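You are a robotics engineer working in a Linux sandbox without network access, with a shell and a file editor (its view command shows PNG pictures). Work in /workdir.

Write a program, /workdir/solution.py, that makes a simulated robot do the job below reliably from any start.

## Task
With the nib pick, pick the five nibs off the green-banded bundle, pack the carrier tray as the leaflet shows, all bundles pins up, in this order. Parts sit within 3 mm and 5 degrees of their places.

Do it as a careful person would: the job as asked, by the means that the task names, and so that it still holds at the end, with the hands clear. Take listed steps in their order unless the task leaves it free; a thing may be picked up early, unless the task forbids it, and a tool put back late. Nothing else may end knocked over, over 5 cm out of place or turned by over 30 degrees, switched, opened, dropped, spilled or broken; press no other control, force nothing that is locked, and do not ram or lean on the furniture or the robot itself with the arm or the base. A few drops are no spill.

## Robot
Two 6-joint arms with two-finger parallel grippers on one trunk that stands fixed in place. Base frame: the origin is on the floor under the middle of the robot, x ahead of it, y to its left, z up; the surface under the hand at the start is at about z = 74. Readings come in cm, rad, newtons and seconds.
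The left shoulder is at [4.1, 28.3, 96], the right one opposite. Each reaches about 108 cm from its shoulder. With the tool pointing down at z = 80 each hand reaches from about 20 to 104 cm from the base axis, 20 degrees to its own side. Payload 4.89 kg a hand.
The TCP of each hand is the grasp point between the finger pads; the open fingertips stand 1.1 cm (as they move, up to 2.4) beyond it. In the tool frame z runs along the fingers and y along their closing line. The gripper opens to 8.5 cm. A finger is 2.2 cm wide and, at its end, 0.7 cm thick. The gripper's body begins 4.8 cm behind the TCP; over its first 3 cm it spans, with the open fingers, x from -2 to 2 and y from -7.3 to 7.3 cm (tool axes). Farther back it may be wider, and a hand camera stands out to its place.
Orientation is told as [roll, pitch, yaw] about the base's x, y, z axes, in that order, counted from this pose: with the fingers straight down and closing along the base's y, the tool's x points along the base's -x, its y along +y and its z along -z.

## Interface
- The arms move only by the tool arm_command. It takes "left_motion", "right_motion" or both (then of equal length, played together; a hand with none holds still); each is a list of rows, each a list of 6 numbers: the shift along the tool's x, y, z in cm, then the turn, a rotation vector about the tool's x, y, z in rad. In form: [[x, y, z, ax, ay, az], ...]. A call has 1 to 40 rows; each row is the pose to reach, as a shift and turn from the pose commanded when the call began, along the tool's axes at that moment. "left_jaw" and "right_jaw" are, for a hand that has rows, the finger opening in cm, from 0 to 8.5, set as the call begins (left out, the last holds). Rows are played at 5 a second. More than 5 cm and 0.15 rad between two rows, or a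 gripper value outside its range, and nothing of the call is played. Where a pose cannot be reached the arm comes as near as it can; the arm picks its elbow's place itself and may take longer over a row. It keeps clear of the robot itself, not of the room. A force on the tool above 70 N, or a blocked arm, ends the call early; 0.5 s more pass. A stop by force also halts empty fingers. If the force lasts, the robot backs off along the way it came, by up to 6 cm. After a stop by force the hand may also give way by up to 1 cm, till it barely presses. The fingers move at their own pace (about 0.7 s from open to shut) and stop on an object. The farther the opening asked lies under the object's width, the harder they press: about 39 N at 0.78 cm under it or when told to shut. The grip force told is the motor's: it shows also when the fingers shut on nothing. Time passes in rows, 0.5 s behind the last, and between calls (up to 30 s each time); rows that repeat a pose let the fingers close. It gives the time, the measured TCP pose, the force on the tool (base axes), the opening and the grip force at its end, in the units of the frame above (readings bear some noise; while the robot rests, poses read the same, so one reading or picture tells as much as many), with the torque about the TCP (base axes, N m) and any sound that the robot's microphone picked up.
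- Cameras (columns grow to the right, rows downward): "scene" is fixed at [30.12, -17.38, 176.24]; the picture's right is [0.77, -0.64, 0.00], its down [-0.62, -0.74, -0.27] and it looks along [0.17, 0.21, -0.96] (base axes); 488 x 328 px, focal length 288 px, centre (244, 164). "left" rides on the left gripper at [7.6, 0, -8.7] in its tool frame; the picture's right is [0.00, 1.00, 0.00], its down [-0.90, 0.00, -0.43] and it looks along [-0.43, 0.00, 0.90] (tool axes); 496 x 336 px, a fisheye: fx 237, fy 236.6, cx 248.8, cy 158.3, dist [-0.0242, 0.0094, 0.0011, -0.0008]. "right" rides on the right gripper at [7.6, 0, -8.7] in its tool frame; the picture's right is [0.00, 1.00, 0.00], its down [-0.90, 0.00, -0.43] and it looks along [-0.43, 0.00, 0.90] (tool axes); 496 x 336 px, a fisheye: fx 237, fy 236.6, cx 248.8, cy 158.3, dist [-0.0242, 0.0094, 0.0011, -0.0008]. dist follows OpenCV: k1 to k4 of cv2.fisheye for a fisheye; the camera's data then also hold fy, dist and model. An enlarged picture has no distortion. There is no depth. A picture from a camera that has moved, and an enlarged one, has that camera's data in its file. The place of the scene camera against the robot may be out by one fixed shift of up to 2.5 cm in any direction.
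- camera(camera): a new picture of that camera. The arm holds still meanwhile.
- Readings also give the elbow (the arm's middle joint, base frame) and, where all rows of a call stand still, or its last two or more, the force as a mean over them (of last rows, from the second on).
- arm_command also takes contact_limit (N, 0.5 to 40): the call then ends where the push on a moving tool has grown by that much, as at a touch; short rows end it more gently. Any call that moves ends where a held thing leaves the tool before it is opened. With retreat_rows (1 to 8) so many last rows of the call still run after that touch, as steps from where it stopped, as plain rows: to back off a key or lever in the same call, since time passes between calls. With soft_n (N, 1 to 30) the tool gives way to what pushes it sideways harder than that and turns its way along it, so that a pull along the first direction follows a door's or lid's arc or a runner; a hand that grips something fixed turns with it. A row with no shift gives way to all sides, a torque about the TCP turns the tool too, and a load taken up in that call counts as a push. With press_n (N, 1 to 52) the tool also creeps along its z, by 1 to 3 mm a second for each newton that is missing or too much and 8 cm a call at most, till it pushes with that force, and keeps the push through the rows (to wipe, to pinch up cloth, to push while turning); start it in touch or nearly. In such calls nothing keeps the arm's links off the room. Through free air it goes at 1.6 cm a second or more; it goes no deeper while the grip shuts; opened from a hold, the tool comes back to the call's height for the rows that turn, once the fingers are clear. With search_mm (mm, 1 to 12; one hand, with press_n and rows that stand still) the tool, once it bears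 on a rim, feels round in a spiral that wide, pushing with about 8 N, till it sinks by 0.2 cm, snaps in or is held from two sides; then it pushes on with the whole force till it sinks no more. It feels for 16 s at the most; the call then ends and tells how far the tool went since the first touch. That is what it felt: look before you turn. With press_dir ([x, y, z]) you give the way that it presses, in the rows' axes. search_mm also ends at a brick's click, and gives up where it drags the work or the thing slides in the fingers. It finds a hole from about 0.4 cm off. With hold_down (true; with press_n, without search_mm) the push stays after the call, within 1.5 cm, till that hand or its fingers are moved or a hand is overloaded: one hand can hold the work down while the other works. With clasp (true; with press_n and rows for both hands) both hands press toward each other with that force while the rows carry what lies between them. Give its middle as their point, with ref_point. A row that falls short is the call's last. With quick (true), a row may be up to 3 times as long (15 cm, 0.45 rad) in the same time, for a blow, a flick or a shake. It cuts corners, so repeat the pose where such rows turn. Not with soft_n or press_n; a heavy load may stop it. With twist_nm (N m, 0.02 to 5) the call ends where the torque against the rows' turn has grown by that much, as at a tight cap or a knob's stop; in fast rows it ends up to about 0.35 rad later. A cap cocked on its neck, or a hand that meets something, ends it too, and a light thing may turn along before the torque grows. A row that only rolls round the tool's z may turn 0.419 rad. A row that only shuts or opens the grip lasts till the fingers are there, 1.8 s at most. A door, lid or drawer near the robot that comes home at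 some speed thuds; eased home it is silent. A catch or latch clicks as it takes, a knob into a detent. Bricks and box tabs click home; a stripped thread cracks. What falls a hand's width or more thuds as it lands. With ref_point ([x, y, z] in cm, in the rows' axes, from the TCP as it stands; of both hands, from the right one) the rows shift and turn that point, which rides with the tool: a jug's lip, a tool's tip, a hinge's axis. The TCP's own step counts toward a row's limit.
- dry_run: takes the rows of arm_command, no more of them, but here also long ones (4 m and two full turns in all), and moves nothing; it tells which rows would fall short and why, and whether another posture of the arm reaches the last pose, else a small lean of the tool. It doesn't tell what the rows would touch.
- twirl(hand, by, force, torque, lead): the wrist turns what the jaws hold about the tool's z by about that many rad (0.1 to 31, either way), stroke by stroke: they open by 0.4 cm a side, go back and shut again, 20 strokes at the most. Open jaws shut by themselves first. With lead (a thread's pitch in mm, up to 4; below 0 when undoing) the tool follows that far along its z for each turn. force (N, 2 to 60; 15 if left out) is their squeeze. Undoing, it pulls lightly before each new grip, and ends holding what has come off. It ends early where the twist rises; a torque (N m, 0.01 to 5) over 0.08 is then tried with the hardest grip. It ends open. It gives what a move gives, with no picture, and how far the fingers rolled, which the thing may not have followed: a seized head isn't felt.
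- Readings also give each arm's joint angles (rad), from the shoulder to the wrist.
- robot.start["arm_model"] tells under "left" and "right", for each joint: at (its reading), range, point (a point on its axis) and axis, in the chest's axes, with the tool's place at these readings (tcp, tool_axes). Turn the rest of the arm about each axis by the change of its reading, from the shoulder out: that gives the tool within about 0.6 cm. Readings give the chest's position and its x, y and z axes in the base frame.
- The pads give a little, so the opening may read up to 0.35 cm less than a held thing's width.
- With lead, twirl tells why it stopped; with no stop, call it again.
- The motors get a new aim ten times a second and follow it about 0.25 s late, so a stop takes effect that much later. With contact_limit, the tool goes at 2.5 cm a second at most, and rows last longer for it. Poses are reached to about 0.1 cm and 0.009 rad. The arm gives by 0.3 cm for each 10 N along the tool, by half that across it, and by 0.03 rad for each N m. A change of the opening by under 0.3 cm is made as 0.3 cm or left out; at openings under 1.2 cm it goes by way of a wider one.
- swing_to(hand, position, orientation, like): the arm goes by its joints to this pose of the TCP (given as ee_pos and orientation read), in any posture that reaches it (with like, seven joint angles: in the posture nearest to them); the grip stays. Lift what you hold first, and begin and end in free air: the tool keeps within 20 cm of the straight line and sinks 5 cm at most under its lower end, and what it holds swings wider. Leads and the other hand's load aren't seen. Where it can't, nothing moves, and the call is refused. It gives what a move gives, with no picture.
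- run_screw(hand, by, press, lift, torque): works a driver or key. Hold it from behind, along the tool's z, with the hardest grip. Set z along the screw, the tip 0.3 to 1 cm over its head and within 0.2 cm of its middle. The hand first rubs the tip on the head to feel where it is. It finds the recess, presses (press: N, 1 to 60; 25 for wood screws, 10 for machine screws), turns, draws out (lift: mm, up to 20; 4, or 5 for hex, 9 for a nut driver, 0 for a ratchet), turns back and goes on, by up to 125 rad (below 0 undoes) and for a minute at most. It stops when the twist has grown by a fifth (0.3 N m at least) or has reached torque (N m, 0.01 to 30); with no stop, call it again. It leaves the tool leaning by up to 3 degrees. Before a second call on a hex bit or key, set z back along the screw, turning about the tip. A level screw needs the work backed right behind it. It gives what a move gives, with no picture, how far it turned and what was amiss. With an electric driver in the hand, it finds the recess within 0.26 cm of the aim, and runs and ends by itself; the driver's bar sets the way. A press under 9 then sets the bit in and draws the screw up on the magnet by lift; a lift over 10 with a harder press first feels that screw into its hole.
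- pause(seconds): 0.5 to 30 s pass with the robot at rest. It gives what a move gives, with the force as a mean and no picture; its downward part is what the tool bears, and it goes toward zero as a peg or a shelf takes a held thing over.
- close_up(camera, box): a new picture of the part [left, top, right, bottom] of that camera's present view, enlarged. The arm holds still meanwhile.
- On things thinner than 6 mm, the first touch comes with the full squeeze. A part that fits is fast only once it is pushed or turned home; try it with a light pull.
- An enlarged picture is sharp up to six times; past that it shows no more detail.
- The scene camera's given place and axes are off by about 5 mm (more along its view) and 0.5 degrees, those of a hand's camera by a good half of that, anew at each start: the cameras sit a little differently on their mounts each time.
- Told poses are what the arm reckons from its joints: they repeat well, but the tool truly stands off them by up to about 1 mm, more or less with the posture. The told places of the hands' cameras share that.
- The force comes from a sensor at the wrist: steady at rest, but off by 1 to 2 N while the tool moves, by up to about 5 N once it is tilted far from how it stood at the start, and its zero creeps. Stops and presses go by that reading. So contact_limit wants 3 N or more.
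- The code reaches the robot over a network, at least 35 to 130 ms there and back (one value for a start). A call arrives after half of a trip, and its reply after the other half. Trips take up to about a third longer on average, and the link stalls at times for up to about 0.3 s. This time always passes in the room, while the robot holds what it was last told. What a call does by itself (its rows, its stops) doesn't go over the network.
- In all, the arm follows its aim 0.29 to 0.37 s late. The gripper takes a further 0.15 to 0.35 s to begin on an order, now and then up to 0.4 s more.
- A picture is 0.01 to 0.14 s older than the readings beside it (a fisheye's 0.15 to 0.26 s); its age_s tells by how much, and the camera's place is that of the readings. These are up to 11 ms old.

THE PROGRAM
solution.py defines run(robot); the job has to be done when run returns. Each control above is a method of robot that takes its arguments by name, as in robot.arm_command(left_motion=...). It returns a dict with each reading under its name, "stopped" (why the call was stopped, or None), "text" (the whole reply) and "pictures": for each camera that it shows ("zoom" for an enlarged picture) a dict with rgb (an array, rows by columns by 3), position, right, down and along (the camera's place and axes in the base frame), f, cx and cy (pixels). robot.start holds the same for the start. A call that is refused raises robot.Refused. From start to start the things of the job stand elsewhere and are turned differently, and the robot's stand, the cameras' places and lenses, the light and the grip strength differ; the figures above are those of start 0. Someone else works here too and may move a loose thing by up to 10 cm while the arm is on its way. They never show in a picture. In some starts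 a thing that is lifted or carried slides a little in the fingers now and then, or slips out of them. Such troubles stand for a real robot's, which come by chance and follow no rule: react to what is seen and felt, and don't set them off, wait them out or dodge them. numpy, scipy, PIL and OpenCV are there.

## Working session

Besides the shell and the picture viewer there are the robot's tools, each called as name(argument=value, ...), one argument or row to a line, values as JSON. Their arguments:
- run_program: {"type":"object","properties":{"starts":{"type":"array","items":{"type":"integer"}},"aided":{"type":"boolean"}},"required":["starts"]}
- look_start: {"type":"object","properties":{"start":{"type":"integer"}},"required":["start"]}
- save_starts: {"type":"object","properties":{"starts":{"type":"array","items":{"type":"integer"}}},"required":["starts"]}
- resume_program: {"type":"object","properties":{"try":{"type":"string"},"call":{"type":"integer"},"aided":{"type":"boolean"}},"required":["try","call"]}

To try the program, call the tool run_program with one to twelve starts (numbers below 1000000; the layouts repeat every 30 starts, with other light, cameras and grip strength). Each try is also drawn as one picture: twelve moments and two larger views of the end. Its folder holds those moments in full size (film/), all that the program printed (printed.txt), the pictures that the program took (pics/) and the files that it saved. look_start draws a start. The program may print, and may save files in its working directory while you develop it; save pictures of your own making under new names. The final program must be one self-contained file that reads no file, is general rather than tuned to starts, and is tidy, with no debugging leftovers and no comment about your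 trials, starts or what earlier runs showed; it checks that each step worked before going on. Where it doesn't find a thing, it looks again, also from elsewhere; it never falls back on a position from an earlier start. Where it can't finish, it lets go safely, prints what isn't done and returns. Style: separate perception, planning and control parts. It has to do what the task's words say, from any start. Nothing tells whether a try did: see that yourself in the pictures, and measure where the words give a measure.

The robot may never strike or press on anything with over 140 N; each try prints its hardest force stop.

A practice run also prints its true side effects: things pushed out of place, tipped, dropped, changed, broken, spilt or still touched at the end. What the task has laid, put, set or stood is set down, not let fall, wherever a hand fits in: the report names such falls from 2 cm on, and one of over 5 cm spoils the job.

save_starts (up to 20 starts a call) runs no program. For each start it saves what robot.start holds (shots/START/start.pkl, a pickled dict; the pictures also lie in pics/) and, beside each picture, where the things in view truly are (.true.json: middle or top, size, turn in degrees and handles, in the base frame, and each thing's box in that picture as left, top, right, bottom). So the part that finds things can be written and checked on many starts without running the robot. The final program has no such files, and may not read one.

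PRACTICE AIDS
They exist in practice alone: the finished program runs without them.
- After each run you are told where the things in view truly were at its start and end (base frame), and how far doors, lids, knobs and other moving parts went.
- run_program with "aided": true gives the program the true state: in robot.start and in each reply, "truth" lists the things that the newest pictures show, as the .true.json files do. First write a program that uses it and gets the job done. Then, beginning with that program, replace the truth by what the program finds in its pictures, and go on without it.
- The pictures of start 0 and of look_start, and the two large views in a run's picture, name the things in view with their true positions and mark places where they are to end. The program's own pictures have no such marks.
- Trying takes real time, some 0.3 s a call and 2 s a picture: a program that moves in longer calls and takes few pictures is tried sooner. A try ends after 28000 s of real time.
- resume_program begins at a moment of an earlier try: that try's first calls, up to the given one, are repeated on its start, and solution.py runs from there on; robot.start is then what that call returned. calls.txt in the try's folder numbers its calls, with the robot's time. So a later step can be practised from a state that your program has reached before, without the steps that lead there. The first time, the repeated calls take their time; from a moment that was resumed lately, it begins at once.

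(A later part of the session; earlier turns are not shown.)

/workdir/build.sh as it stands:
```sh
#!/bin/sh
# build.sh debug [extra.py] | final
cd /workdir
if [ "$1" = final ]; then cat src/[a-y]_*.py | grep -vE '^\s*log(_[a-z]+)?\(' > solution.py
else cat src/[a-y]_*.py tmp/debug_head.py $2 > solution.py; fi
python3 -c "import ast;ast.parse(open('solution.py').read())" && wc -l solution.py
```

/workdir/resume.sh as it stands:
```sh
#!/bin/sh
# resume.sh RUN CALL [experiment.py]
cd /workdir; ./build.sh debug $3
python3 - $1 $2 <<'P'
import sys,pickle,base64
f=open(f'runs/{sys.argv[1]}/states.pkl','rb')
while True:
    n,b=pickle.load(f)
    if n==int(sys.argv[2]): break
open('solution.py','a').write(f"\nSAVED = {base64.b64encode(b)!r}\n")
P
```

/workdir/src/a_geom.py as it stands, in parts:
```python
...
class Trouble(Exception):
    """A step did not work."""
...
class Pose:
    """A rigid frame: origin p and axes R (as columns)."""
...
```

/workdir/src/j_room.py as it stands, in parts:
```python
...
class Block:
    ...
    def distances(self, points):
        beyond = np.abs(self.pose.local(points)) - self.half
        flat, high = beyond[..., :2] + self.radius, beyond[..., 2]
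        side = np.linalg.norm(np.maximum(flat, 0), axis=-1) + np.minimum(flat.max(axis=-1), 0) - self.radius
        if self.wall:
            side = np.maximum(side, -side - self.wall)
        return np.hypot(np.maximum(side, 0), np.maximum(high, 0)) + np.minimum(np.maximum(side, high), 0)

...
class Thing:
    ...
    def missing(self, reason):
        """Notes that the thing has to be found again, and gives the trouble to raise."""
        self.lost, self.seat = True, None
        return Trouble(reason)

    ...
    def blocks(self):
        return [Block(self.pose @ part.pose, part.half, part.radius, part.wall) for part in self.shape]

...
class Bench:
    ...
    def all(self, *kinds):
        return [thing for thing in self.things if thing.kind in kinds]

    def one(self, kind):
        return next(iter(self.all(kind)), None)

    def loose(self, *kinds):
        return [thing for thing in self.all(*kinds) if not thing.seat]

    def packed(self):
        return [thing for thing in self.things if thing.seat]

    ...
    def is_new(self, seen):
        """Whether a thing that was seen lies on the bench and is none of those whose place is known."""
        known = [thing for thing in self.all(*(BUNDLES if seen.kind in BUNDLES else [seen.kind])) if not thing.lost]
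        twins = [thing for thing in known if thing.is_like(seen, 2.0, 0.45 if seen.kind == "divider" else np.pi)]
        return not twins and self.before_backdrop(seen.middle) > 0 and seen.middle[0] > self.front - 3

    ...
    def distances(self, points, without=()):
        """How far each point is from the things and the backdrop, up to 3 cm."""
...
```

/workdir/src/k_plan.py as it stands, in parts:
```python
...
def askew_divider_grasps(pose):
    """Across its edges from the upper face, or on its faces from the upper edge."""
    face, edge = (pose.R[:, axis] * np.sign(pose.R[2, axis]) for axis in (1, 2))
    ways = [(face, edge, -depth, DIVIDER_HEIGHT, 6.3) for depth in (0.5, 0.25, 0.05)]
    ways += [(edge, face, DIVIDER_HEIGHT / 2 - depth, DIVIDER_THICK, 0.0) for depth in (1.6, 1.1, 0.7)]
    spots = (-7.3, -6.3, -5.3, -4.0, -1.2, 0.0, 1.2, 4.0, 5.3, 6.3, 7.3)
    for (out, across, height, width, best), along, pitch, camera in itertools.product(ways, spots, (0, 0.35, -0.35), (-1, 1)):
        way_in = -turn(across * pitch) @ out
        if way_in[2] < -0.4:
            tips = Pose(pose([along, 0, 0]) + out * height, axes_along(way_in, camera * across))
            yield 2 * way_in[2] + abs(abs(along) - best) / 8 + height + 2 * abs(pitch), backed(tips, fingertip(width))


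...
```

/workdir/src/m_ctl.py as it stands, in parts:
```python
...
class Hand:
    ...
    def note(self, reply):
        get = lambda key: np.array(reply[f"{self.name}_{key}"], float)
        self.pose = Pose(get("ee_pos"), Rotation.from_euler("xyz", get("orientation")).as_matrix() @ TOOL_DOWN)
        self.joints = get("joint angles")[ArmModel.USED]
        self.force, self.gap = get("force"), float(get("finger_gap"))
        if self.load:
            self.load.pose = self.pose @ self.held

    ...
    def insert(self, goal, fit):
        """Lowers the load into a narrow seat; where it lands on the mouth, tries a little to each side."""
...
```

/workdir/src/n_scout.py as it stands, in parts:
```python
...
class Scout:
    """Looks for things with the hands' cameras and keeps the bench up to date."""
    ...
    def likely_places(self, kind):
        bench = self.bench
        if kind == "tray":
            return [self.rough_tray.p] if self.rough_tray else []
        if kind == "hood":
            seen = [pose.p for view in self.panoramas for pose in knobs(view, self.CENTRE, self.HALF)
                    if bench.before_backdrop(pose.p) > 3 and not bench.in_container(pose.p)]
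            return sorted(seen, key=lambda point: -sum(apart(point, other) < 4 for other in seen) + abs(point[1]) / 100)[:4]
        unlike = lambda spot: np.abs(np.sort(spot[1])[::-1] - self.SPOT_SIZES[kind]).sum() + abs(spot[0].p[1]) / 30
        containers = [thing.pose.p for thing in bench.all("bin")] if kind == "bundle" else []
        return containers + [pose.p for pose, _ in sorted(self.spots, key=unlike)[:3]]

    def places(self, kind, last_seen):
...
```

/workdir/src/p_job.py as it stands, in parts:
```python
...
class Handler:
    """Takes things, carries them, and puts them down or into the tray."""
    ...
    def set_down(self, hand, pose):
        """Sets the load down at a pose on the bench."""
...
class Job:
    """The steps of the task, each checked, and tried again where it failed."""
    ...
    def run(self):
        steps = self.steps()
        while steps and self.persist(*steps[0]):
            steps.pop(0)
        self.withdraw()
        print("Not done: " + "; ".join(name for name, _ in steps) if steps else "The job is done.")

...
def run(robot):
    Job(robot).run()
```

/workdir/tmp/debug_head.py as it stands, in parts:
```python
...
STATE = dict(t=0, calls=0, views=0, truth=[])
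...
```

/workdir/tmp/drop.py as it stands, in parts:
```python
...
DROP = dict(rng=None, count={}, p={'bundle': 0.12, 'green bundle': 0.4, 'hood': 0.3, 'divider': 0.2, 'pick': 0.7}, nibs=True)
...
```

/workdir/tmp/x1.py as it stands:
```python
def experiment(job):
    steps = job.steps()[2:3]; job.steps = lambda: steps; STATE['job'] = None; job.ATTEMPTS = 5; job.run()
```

```bash
cd /workdir && python3 - <<'E'
import sys; sys.path.insert(0,'tmp'); from sub import *
sub('src/k_plan.py','pose.R[:, axis] * np.sign(pose.R[2, axis]) for axis in (1, 2))','pose.R[:, axis] * np.copysign(1, pose.R[2, axis]) for axis in (1, 2))')
E
./resume.sh 030_start224 278 tmp/x1.py; cat tmp/drop.py
```

```text
2964 solution.py

import random
DROP = dict(rng=None, count={}, p={'bundle': 0.12, 'green bundle': 0.4, 'hood': 0.3, 'divider': 0.2, 'pick': 0.7}, nibs=True)
_fly = Hand.fly
def dropping_fly(self, goal, jaw=None):
    if DROP['rng'] is None: DROP['rng'] = random.Random(int(abs(self.robot.start['left_ee_pos'][0] * 1000 + self.robot.start['right_ee_pos'][1] * 77777)))
    rng, thing = DROP['rng'], self.load
    fresh = thing and self.aim.p[2] < 88 and self.held is not DROP.get('held')
    if fresh: DROP['held'] = self.held
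    if not fresh or DROP['count'].get(id(thing), 0) >= 1 or rng.random() > DROP['p'].get(thing.kind, 0):
        return _fly(self, goal, jaw)
    DROP['count'][id(thing)] = DROP['count'].get(id(thing), 0) + 1
    poses = [self.aim]
    for g in way_over(self.arm, self.bench, self.aim, self.joints, goal, self.cloud()) + [goal]:
        if np.abs(poses[-1].twist_to(g)).max() > 1e-6: poses += self.line(g, 3.0, poses[-1])
    poses = poses[1:] + poses[-1:] * 4
    k = rng.randint(1, min(12, len(poses) - 4))
    self.play(poses[:k], touching=True)
    self.load = None
    self.play(poses[k:k + 4], jaw=self.width + 0.7, touching=True)
    self.set_jaw(0.0)
    thing.pose = self.pose @ self.held
    raise thing.missing(f"the {thing.kind} slipped out of the {self.name} hand")
Hand.fly = dropping_fly
if not DROP['nibs']: Job.pick_nibs = lambda self: None
```

resume_program(
  try="030_start224",
  call=278,
  aided=true,
)

```text
start 224: the program ran to its end; ended at 1759 s after 237 calls; force stops 0; side effects: none; picture: runs/037_start224/film.png
truly, at the start (base frame, cm): nib pick middle [58.0, 3.8, 75.7], turned -90.0 degrees; green-banded bundle middle [63.0, 16.1, 76.0], turned 176.0 degrees; carrier tray middle [80.3, 13.1, 76.2], turned 179.0 degrees; slotted divider middle [76.9, 34.0, 76.3], turned -90.0 degrees; slotted divider middle [80.3, 34.0, 76.3], turned -90.0 degrees; slotted divider middle [83.7, 34.0, 76.3], turned -90.0 degrees; slotted divider middle [87.1, 34.0, 76.3], turned -90.0 degrees; picked tube bundle middle [57.9, 43.0, 76.3], turned -82.0 degrees; picked tube bundle middle [65.6, 43.6, 77.7], turned -47.0 degrees; picked tube bundle middle [58.5, 32.7, 76.3], turned 85.0 degrees; picked tube bundle middle [66.3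, 33.1, 76.3], turned -89.0 degrees; picked tube bundle middle [60.1, -15.6, 77.7], turned 74.0 degrees; picked tube bundle middle [67.9, -15.0, 76.3], turned 97.0 degrees; picked tube bundle middle [60.8, -25.9, 76.3], turned -83.0 degrees; picked tube bundle middle [68.6, -25.4, 77.7], turned -166.0 degrees; dust hood middle [86.6, -11.4, 77.2], turned 96.0 degrees
truly, at the end (base frame, cm): nib pick middle [57.9, 3.9, 75.7], turned -90.0 degrees; green-banded bundle middle [62.1, 19.7, 77.4], turned -30.0 degrees; carrier tray middle [73.3, 8.8, 76.2], turned 179.0 degrees; slotted divider middle [73.2, 6.3, 76.3], turned -1.0 degrees; slotted divider middle [73.3, 11.3, 76.3], turned -1.0 degrees; slotted divider middle [75.8, 8.8, 76.3], turned -91.0 degrees; slotted divider middle [71.2, 8.7, 79.4], turned -83.0 degrees; picked tube bundle middle [57.9, 43.0, 76.3], turned -82.0 degrees; picked tube bundle middle [65.6, 43.6, 77.7], turned -47.0 degrees; picked tube bundle middle [58.5, 32.7, 76.3], turned 85.0 degrees; picked tube bundle middle [66.3, 33.1, 76.3], turned -89.0 degrees; picked tube bundle middle [60.1, -15.6, 77.7], turned 74.0 degrees; picked tube bundle middle [67.9, -15.0, 76.3], turned 97.0 degrees; picked tube bundle middle [60.8, -25.9, 76.3], turned -83.0 degrees; picked tube bundle middle [68.6, -25.4, 77.7], turned -166.0 degrees; dust hood middle [86.6, -11.4, 77.2], turned 96.0 degrees
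[540 c1] Could not yet fit the dividers: the left hand was stopped on its way: fell short.
[1600 c212] Could not yet fit the dividers: the right hand has no way to grasp the divider.
[1642 c220] Could not yet fit the dividers: the right hand has no way to grasp the divider.
[1683 c228] Could not yet fit the dividers: the right hand has no way to grasp the divider.
[1758 c237] Not done: fit the dividers
[1758 c237] real 1559 cpu 1016
```

```bash
cd /workdir; grep -v " fallen " runs/037_start224/log.txt | cut -c1-220 | head -40; echo ...; grep -v " fallen " runs/037_start224/log.txt | cut -c1-220 | tail -32; sed -n 274,284p runs/037_start224/calls.txt; sed -n 274,284p runs/036_start224/calls.txt
```

```text
[0 c0 v0] STEP fit the dividers
[540 c1 v0]    reply left fell short [ 11.98  -18.878   2.454] [-1.2 -0.9 -1.3] 8.51 left joints allow a turn about the tool's z of: [3.316, -2.793]
[540 c1 v0] Could not yet fit the dividers: the left hand was stopped on its way: fell short.
[540 c1 v0]   at persist:2733 > restore_order:2752 > find_lost:2356 > find:2318 > look:2276 > travel:2125 > fly:2114
[552 c9 v4] round divider LEVEL STEREO
[552 c9 v4] round divider LEVEL STEREO
[552 c9 v4] looked for divider [83.052 27.598 76.   ] 0.0 []
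[594 c17 v8] round divider LEVEL STEREO
[594 c17 v8] round divider LEVEL STEREO
[594 c17 v8] looked for divider [91.052 27.598 76.   ] 0.0 []
[635 c25 v12] round divider LEVEL STEREO
[635 c25 v12] round divider LEVEL STEREO
[635 c25 v12] looked for divider [83.052 35.598 76.   ] 0.0 []
[680 c33 v16] round divider LEVEL STEREO
[680 c33 v16] round divider LEVEL STEREO
[680 c33 v16] looked for divider [75.052 27.598 76.   ] 0.0 [([73.3, 11.2, 76.3], 0)]
[721 c41 v20] round divider LEVEL STEREO
[721 c41 v20] round divider LEVEL STEREO
[721 c41 v20] looked for divider [83.052 19.598 76.   ] 0.0 [([73.3, 11.2, 76.3], 0), ([73.2, 6.2, 76.3], 0), ([75.7, 8.7, 76.3], 0)]
[787 c59 v28] round divider LEVEL STEREO
[787 c59 v28] round divider LEVEL STEREO
[787 c59 v28] looked for divider [82.2 34.  76. ] 0.0 []
[829 c67 v32] round divider LEVEL STEREO
[829 c67 v32] round divider LEVEL STEREO
[829 c67 v32] looked for divider [90.2 34.  76. ] 0.0 []
[872 c75 v36] round divider LEVEL STEREO
[872 c75 v36] round divider LEVEL STEREO
[872 c75 v36] looked for divider [74.2 34.  76. ] 0.0 []
[915 c83 v40] round divider LEVEL STEREO
[915 c83 v40] round divider LEVEL STEREO
[915 c83 v40] looked for divider [82.2 34.  76. ] 0.0 []
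[960 c91 v44] round divider LEVEL STEREO
[960 c91 v44] round divider LEVEL STEREO
[960 c91 v44] looked for divider [58.05  3.55 76.  ] 0.0 [([73.3, 11.2, 76.3], 0), ([73.2, 6.2, 76.3], 0)]
[1002 c99 v48] round divider LEVEL STEREO
[1002 c99 v48] round divider LEVEL STEREO
[1002 c99 v48] looked for divider [62.1 20.8 76. ] 0.0 [([73.3, 11.2, 76.3], 0)]
[1044 c107 v52] round divider LEVEL STEREO
[1044 c107 v52] round divider LEVEL STEREO
[1044 c107 v52] looked for divider [82.2 34.  76. ] 0.3 []
...
[1559 c204 v100] round divider LEVEL STEREO
[1559 c204 v100] looked for divider [61.05  -9.232 76.   ] 0.0 []
[1600 c212 v104] round divider LEVEL STEREO
[1600 c212 v104] divider votes 0.45 [ 78.655 -12.754  76.1  ]
[1600 c212 v104] divider votes 0.34 [85.482 -3.265 76.1  ]
[1600 c212 v104] round divider LEVEL [ 78.7 -12.8  76.1] t180 (err 19.82 t0) [85.5 -3.3 76.1] t180 (err 15.47 t180) STEREO
[1600 c212 v104] looked for divider [77.05  -9.232 76.   ] 0.0 [([78.7, -12.8, 76.1], 0), ([73.2, 6.2, 76.3], 0), ([75.7, 8.7, 76.3], 0)]
[1600 c212 v104] Could not yet fit the dividers: the right hand has no way to grasp the divider.
[1600 c212 v104]   at persist:2734 > pack_dividers:2828 > fetch:2464 > take:2440 > approach:2421
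[1642 c220 v108] round divider LEVEL STEREO
[1642 c220 v108] divider votes 0.62 [ 78.59  -12.594  76.1  ]
[1642 c220 v108] divider votes 0.46 [ 87.3   -19.694  76.1  ]
[1642 c220 v108] round divider LEVEL [ 78.6 -12.6  76.1] t180 (err 19.65 t0) [ 87.3 -19.7  76.1] t180 (err 29.57 t0) STEREO
[1642 c220 v108] looked for divider [ 78.655 -12.754  76.   ] 0.0 [([78.6, -12.6, 76.1], 0)]
[1642 c220 v108] Could not yet fit the dividers: the right hand has no way to grasp the divider.
[1642 c220 v108]   at persist:2734 > pack_dividers:2828 > fetch:2464 > take:2440 > approach:2421
[1683 c228 v112] round divider LEVEL STEREO
[1683 c228 v112] divider votes 0.6 [ 78.592 -12.622  76.1  ]
[1683 c228 v112] divider votes 0.47 [ 87.272 -19.688  76.1  ]
[1683 c228 v112] round divider LEVEL [ 78.6 -12.6  76.1] t180 (err 19.68 t0) [ 87.3 -19.7  76.1] t180 (err 29.55 t0) STEREO
[1683 c228 v112] looked for divider [ 78.59  -12.594  76.   ] 0.0 [([78.6, -12.6, 76.1], 0)]
[1683 c228 v112] Could not yet fit the dividers: the right hand has no way to grasp the divider.
[1683 c228 v112]   at persist:2734 > pack_dividers:2828 > fetch:2464 > take:2440 > approach:2421
[1724 c236 v116] round divider LEVEL STEREO
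[1724 c236 v116] divider votes 0.63 [ 78.579 -12.606  76.1  ]
[1724 c236 v116] divider votes 0.48 [ 87.28  -19.697  76.1  ]
[1724 c236 v116] round divider LEVEL [ 78.6 -12.6  76.1] t180 (err 19.66 t0) [ 87.3 -19.7  76.1] t180 (err 29.57 t0) STEREO
[1724 c236 v116] looked for divider [ 78.592 -12.622  76.   ] 0.0 [([78.6, -12.6, 76.1], 0)]
[1724 c236 v116] Could not yet fit the dividers: the right hand has no way to grasp the divider.
[1724 c236 v116]   at persist:2734 > pack_dividers:2828 > fetch:2464 > take:2440 > approach:2421
[1758 c237 v116] Not done: fit the dividers
[1758 c237 v116] real 1559 cpu 1016
274 524.0 s arm_command
275 527.4 s arm_command
276 529.5 s arm_command
277 531.2 s arm_command
278 535.7 s arm_command
279 539.9 s arm_command
280 542.2 s arm_command
281 542.3 s close_up
282 546.0 s arm_command
283 546.1 s close_up
284 549.2 s arm_command
274 524.0 s arm_command
275 527.4 s arm_command
276 529.5 s arm_command
277 531.2 s arm_command
278 533.0 s arm_command
279 537.1 s arm_command
280 537.2 s close_up
281 540.7 s arm_command
282 540.8 s close_up
283 543.9 s arm_command
284 544.0 s close_up
```

View /workdir/runs/037_start224/film.png

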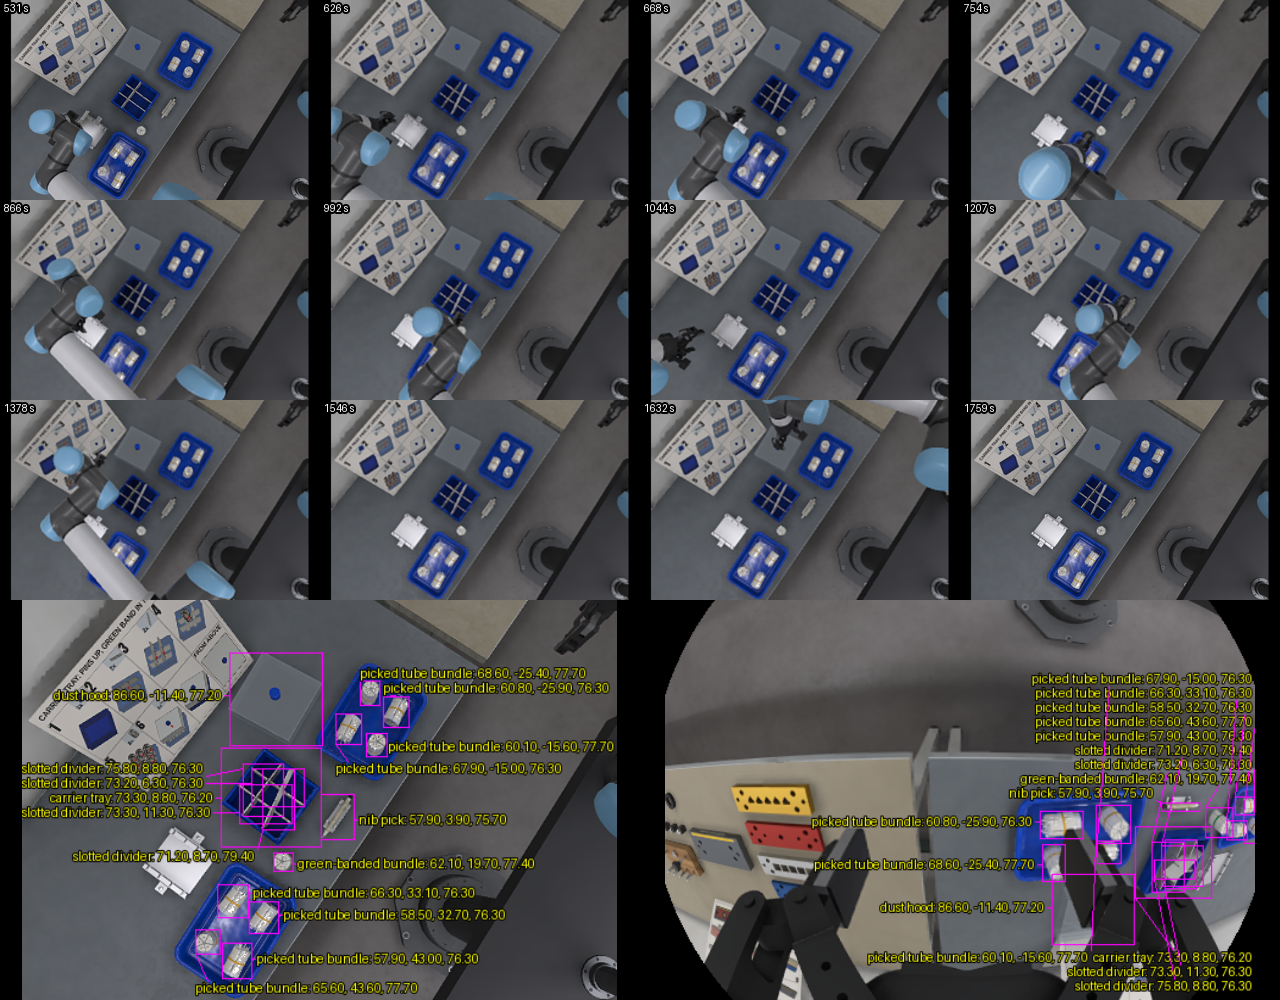

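```bash
cd /workdir && python3 - <<'E'
import sys; sys.path.insert(0,'tmp'); from sub import *
sub('src/j_room.py','''        """Whether a thing that was seen lies on the bench and is none of those whose place is known."""''','''        """Whether a thing that was seen lies on the bench and is neither one whose place is known nor a wall of the hood."""''')
sub('src/j_room.py','''        return not twins and self.before_backdrop''','''        twins += [hood for hood in self.loose("hood") if not hood.lost and hood.blocks()[0].distances(seen.middle) < 0.15]
        return not twins and self.before_backdrop''')
sub('src/n_scout.py','''        containers = [thing.pose.p for thing in bench.all("bin")] if kind == "bundle" else []
        return containers + [pose.p for pose, _ in sorted(self.spots, key=unlike)[:3]]
''','''        bins, spots = [thing.pose.p for thing in bench.all("bin")], [pose.p for pose, _ in sorted(self.spots, key=unlike)[:3]]
        return (bins + spots if kind == "bundle" else spots + bins) + [bench.one("tray").pose.p]
''')
E
./resume.sh 030_start224 280 tmp/x1.py
```

```text
2965 solution.py
```

resume_program(
  try="030_start224",
  call=280,
  aided=true,
)

```text
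start 224: the program ran to its end; ended at 1136 s after 140 calls; force stops 0; side effects: none; picture: runs/038_start224/film.png
truly, at the start (base frame, cm): nib pick middle [58.0, 3.8, 75.7], turned -90.0 degrees; green-banded bundle middle [63.0, 16.1, 76.0], turned 176.0 degrees; carrier tray middle [80.3, 13.1, 76.2], turned 179.0 degrees; slotted divider middle [76.9, 34.0, 76.3], turned -90.0 degrees; slotted divider middle [80.3, 34.0, 76.3], turned -90.0 degrees; slotted divider middle [83.7, 34.0, 76.3], turned -90.0 degrees; slotted divider middle [87.1, 34.0, 76.3], turned -90.0 degrees; picked tube bundle middle [57.9, 43.0, 76.3], turned -82.0 degrees; picked tube bundle middle [65.6, 43.6, 77.7], turned -47.0 degrees; picked tube bundle middle [58.5, 32.7, 76.3], turned 85.0 degrees; picked tube bundle middle [66.3, 33.1, 76.3], turned -89.0 degrees; picked tube bundle middle [60.1, -15.6, 77.7], turned 74.0 degrees; picked tube bundle middle [67.9, -15.0, 76.3], turned 97.0 degrees; picked tube bundle middle [60.8, -25.9, 76.3], turned -83.0 degrees; picked tube bundle middle [68.6, -25.4, 77.7], turned -166.0 degrees; dust hood middle [86.6, -11.4, 77.2], turned 96.0 degrees
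truly, at the end (base frame, cm): 
[541 c1] Could not yet fit the dividers: the left hand was stopped on its way: fell short.
[1136 c140] The job is done.
[1136 c140] real 703 cpu 392
```

```bash
cd /workdir && grep -v " fallen " runs/038_start224/log.txt | grep -v "LEVEL STEREO$" | cut -c1-220 | head -60; sed -n 276,284p runs/038_start224/calls.txt;  sed -n 276,282p runs/030_start224/calls.txt
```

```text
[0 c0 v0] STEP fit the dividers
[541 c1 v0]    reply left fell short [ 11.959 -18.928   2.461] [-0.8  0.1 -0.7] 8.51 left joints allow a turn about the tool's z of: [3.316, -2.793]
[541 c1 v0] Could not yet fit the dividers: the left hand was stopped on its way: fell short.
[541 c1 v0]   at persist:2734 > restore_order:2753 > find_lost:2357 > find:2319 > look:2277 > travel:2126 > fly:2115
[554 c9 v4] looked for divider [83.052 27.598 76.   ] 0.0 []
[595 c17 v8] looked for divider [91.052 27.598 76.   ] 0.0 []
[637 c25 v12] looked for divider [83.052 35.598 76.   ] 0.0 []
[682 c33 v16] looked for divider [75.052 27.598 76.   ] 0.0 [([73.3, 11.2, 76.3], 0)]
[723 c41 v20] looked for divider [83.052 19.598 76.   ] 0.0 [([73.3, 11.2, 76.3], 0), ([73.2, 6.2, 76.3], 0), ([75.7, 8.7, 76.3], 0)]
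[789 c59 v28] looked for divider [82.2  33.85 76.  ] 0.0 []
[831 c67 v32] looked for divider [90.2  33.85 76.  ] 0.0 []
[874 c75 v36] looked for divider [74.2  33.85 76.  ] 0.0 []
[917 c83 v40] looked for divider [82.2  33.85 76.  ] 0.0 []
[961 c91 v44] round divider LEVEL STEREO [71.3  8.8 78.4] t91 (err 0.14 t90) [71.3  8.8 78.4] t91 (err 0.14 t90)
[961 c91 v44] looked for divider [58.05  3.4  76.  ] 0.0 [([71.3, 8.8, 78.4], 1), ([73.3, 11.2, 76.3], 0), ([73.2, 6.2, 76.3], 0)]
[961 c91 v44] take divider [71.316  8.836 78.381] [70.63  14.101 80.11 ] [ 0.01  -0.005 -1.   ] 5.35
[1002 c95 v44] gap 3.81
[1018 c100 v44] gap 0.31
[1046 c108 v44]    reply right stopped in row 16 (right hand): CONTACT [-0.099 -0.055 -0.92 ] [0.  1.3 1. ] 0.28 []
[1046 c108 v44] set down divider [56.042 16.219 75.9  ] 0.1
[1070 c121 v48] divider votes 0.82 [55.898 16.316 76.1  ]
[1070 c121 v48] round divider LEVEL [55.9 16.3 76.1] t180 (err 0.24 t180) STEREO
[1070 c121 v48] looked for divider [56.06  16.343 76.   ] 0.0 [([55.9, 16.3, 76.1], 0), ([73.3, 11.2, 76.3], 0)]
[1070 c121 v48] take divider [55.898 16.316 76.1  ] [55.898 16.316 78.143] [ 0.  0. -1.] 1.85
[1104 c123 v49] refit divider 1.0
[1104 c123 v49]   seen divider [55.96 16.28 75.9 ] change [ 0.07 -0.04 -0.2 ] [ 0.   0.  -0.1] vs truth [-0.04 -0.12 -0.  ] yaw 119.7/-60.0 tilt 0.0/180
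[1111 c126 v49] gap 0.28
[1117 c130 v50] refit_held divider 1.0
[1117 c130 v50]   seen divider [70.64  8.83 82.46] change [-0.04  0.02  0.01] [ 0.  -0.  -0.1] vs truth [-0.06 -0.07 -0.04] yaw 89.1/-91.0 tilt 0.3/180
[1117 c131 v51] refit tray 0.99
[1117 c131 v51]   seen tray [73.19  8.75 74.  ] change [-0.02  0.02  0.  ] [0. 0. 0.] vs truth [-0.11 -0.05 -2.2 ] yaw -1.0/179.0 tilt 0.0/0
[1125 c133 v51]    reply left stopped in row 30 (left hand): CONTACT [-0.051  0.019 -0.93 ] [-0.7 -1.1  0.4] 0.28 []
[1125 c133 v51] inserted 0.01
[1125 c133 v51] lowered divider 0.01
[1132 c138 v52] refit tray 1.0
[1132 c138 v52]   seen tray [73.2   8.72 74.  ] change [ 0.01 -0.02  0.  ] [0. 0. 0.] 
[1132 c139 v53] refit divider 0.94
[1132 c139 v53]   seen divider [70.68  8.77 76.3 ] change [-0.02  0.    0.  ] [ 0.  0. -0.] 
[1132 c139 v53] misfit divider 0.02
[1136 c140 v53] The job is done.
[1136 c140 v53] real 703 cpu 392
276 529.5 s arm_command
277 531.2 s arm_command
278 535.7 s arm_command
279 539.8 s arm_command
280 539.9 s close_up
281 541.3 s arm_command
282 543.6 s arm_command
283 543.7 s close_up
284 547.4 s arm_command
276 529.5 s arm_command
277 531.2 s arm_command
278 533.0 s arm_command
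279 537.1 s arm_command
280 537.2 s close_up
281 542.8 s arm_command
282 542.9 s close_up
```

```bash
cd /workdir && cat > tmp/x3.py <<'E'
def experiment(job):
    STATE['job'] = None
    hand = job.hands['left']; hand.note(hand.robot.start); hand.aim = hand.pose; thing = hand.load
    job.handler.set_down(hand, Pose([85.4, 34.7, 77.7], thing.pose.R)); thing.lost = True
    steps = job.steps()[2:3]; job.steps = lambda: steps; job.ATTEMPTS = 4; job.run()
E
./resume.sh 030_start224 277 tmp/x3.py
```

```text
2968 solution.py
```

resume_program(
  try="030_start224",
  call=277,
  aided=true,
)

```text
start 224: the program crashed; ended at 533 s after 1 calls; force stops 0; side effects: none; picture: runs/039_start224/film.png
truly, at the start (base frame, cm): nib pick middle [58.0, 3.8, 75.7], turned -90.0 degrees; green-banded bundle middle [63.0, 16.1, 76.0], turned 176.0 degrees; carrier tray middle [80.3, 13.1, 76.2], turned 179.0 degrees; slotted divider middle [76.9, 34.0, 76.3], turned -90.0 degrees; slotted divider middle [80.3, 34.0, 76.3], turned -90.0 degrees; slotted divider middle [83.7, 34.0, 76.3], turned -90.0 degrees; slotted divider middle [87.1, 34.0, 76.3], turned -90.0 degrees; picked tube bundle middle [57.9, 43.0, 76.3], turned -82.0 degrees; picked tube bundle middle [65.6, 43.6, 77.7], turned -47.0 degrees; picked tube bundle middle [58.5, 32.7, 76.3], turned 85.0 degrees; picked tube bundle middle [66.3, 33.1, 76.3], turned -89.0 degrees; picked tube bundle middle [60.1, -15.6, 77.7], turned 74.0 degrees; picked tube bundle middle [67.9, -15.0, 76.3], turned 97.0 degrees; picked tube bundle middle [60.8, -25.9, 76.3], turned -83.0 degrees; picked tube bundle middle [68.6, -25.4, 77.7], turned -166.0 degrees; dust hood middle [86.6, -11.4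, 77.2], turned 96.0 degrees
truly, at the end (base frame, cm): nib pick middle [57.9, 3.9, 75.7], turned -90.0 degrees; green-banded bundle middle [62.1, 19.7, 77.4], turned -30.0 degrees; carrier tray middle [73.3, 8.8, 76.2], turned 179.0 degrees; slotted divider middle [73.2, 6.3, 76.3], turned -1.0 degrees; slotted divider middle [73.4, 11.3, 76.3], turned -1.0 degrees; slotted divider middle [75.8, 8.8, 76.3], turned -91.0 degrees; slotted divider middle [90.6, 34.2, 74.1], turned -88.0 degrees; picked tube bundle middle [57.9, 43.0, 76.3], turned -82.0 degrees; picked tube bundle middle [65.6, 43.6, 77.7], turned -47.0 degrees; picked tube bundle middle [58.5, 32.7, 76.3], turned 85.0 degrees; picked tube bundle middle [66.3, 33.1, 76.3], turned -89.0 degrees; picked tube bundle middle [60.1, -15.6, 77.7], turned 74.0 degrees; picked tube bundle middle [67.9, -15.0, 76.3], turned 97.0 degrees; picked tube bundle middle [60.8, -25.9, 76.3], turned -83.0 degrees; picked tube bundle middle [68.6, -25.4, 77.7], turned -166.0 degrees; dust hood middle [86.6, -11.4, 77.2], turned 96.0 degrees
Traceback (most recent call last):
  File "solution.py", line 2953, in run
    experiment(job)
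    ~~~~~~~~~~^^^^^
  File "solution.py", line 2967, in experiment
    job.handler.set_down(hand, Pose([85.4, 34.7, 77.7], thing.pose.R)); thing.lost = True
    ~~~~~~~~~~~~~~~~~~~~^^^^^^^^^^^^^^^^^^^^^^^^^^^^^^^^^^^^^^^^^^^^^^
  File "solution.py", line 2475, in set_down
    hand.travel(hand.arm.within(tool.shifted(UP * 3)))
    ~~~~~~~~~~~^^^^^^^^^^^^^^^^^^^^^^^^^^^^^^^^^^^^^^^
  File "solution.py", line 2126, in travel
    self.fly(goal, None if self.load else jaw)
    ~~~~~~~~^^^^^^^^^^^^^^^^^^^^^^^^^^^^^^^^^^
  File "solution.py", line 2110, in fly
    stopped = self.follow(way + [goal] * (not sinks), step=3.0 if self.load else self.ROW_CM, rest=1 if sinks else 2, jaw=jaw)
  File "solution.py", line 2095, in follow
    return self.play(poses[1:] + poses[-1:] * max(rest, len(poses) < 2), **options)
           ~~~~~~~~~^^^^^^^^^^^^^^^^^^^^^^^^^^^^^^^^^^^^^^^^^^^^^^^^^^^^^^^^^^^^^^^
  File "solution.py", line 2073, in play
    self.feel_load()
    ~~~~~~~~~~~~~~^^
  File "solution.py", line 2082, in feel_load
    raise thing.missing(f"the {thing.kind} slipped out of the {self.name} hand")
<run_path>.Trouble: the divider slipped out of the left hand
```

```bash
cd /workdir && sed -e "s/^DROP = .*/DROP = dict(rng=None, count={}, p={'divider': 0.6}, nibs=True)/" -e 's/min(12, len(poses) - 4)/min(8, len(poses) - 4)/' tmp/drop.py > tmp/dropd.py && cat >> tmp/dropd.py <<'E'
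_steps = Job.steps
Job.steps = lambda self: [_steps(self)[0], _steps(self)[2]]
_seat = Handler.seat
def perching_seat(self, hand, seat):
    thing, rack = hand.load, self.bench.one('rack').pose
    if len(self.bench.packed()) == 3 and not DROP.get('perched') and DROP['rng'].random() < 0.5:
        DROP['perched'] = True; DROP['count'][id(thing)] = 1
        self.set_down(hand, Pose(rack([3.4, 0.6, 3.6]), thing.pose.R))
        raise thing.missing('perched by the test')
    return _seat(self, hand, seat)
Handler.seat = perching_seat
_look = Scout.look
def capped_look(self, *a, **k):
    if time.process_time() > 900: raise Trouble('test cap')
    return _look(self, *a, **k)
Scout.look = capped_look
E
./build.sh debug tmp/dropd.py
```

```text
3004 solution.py
```

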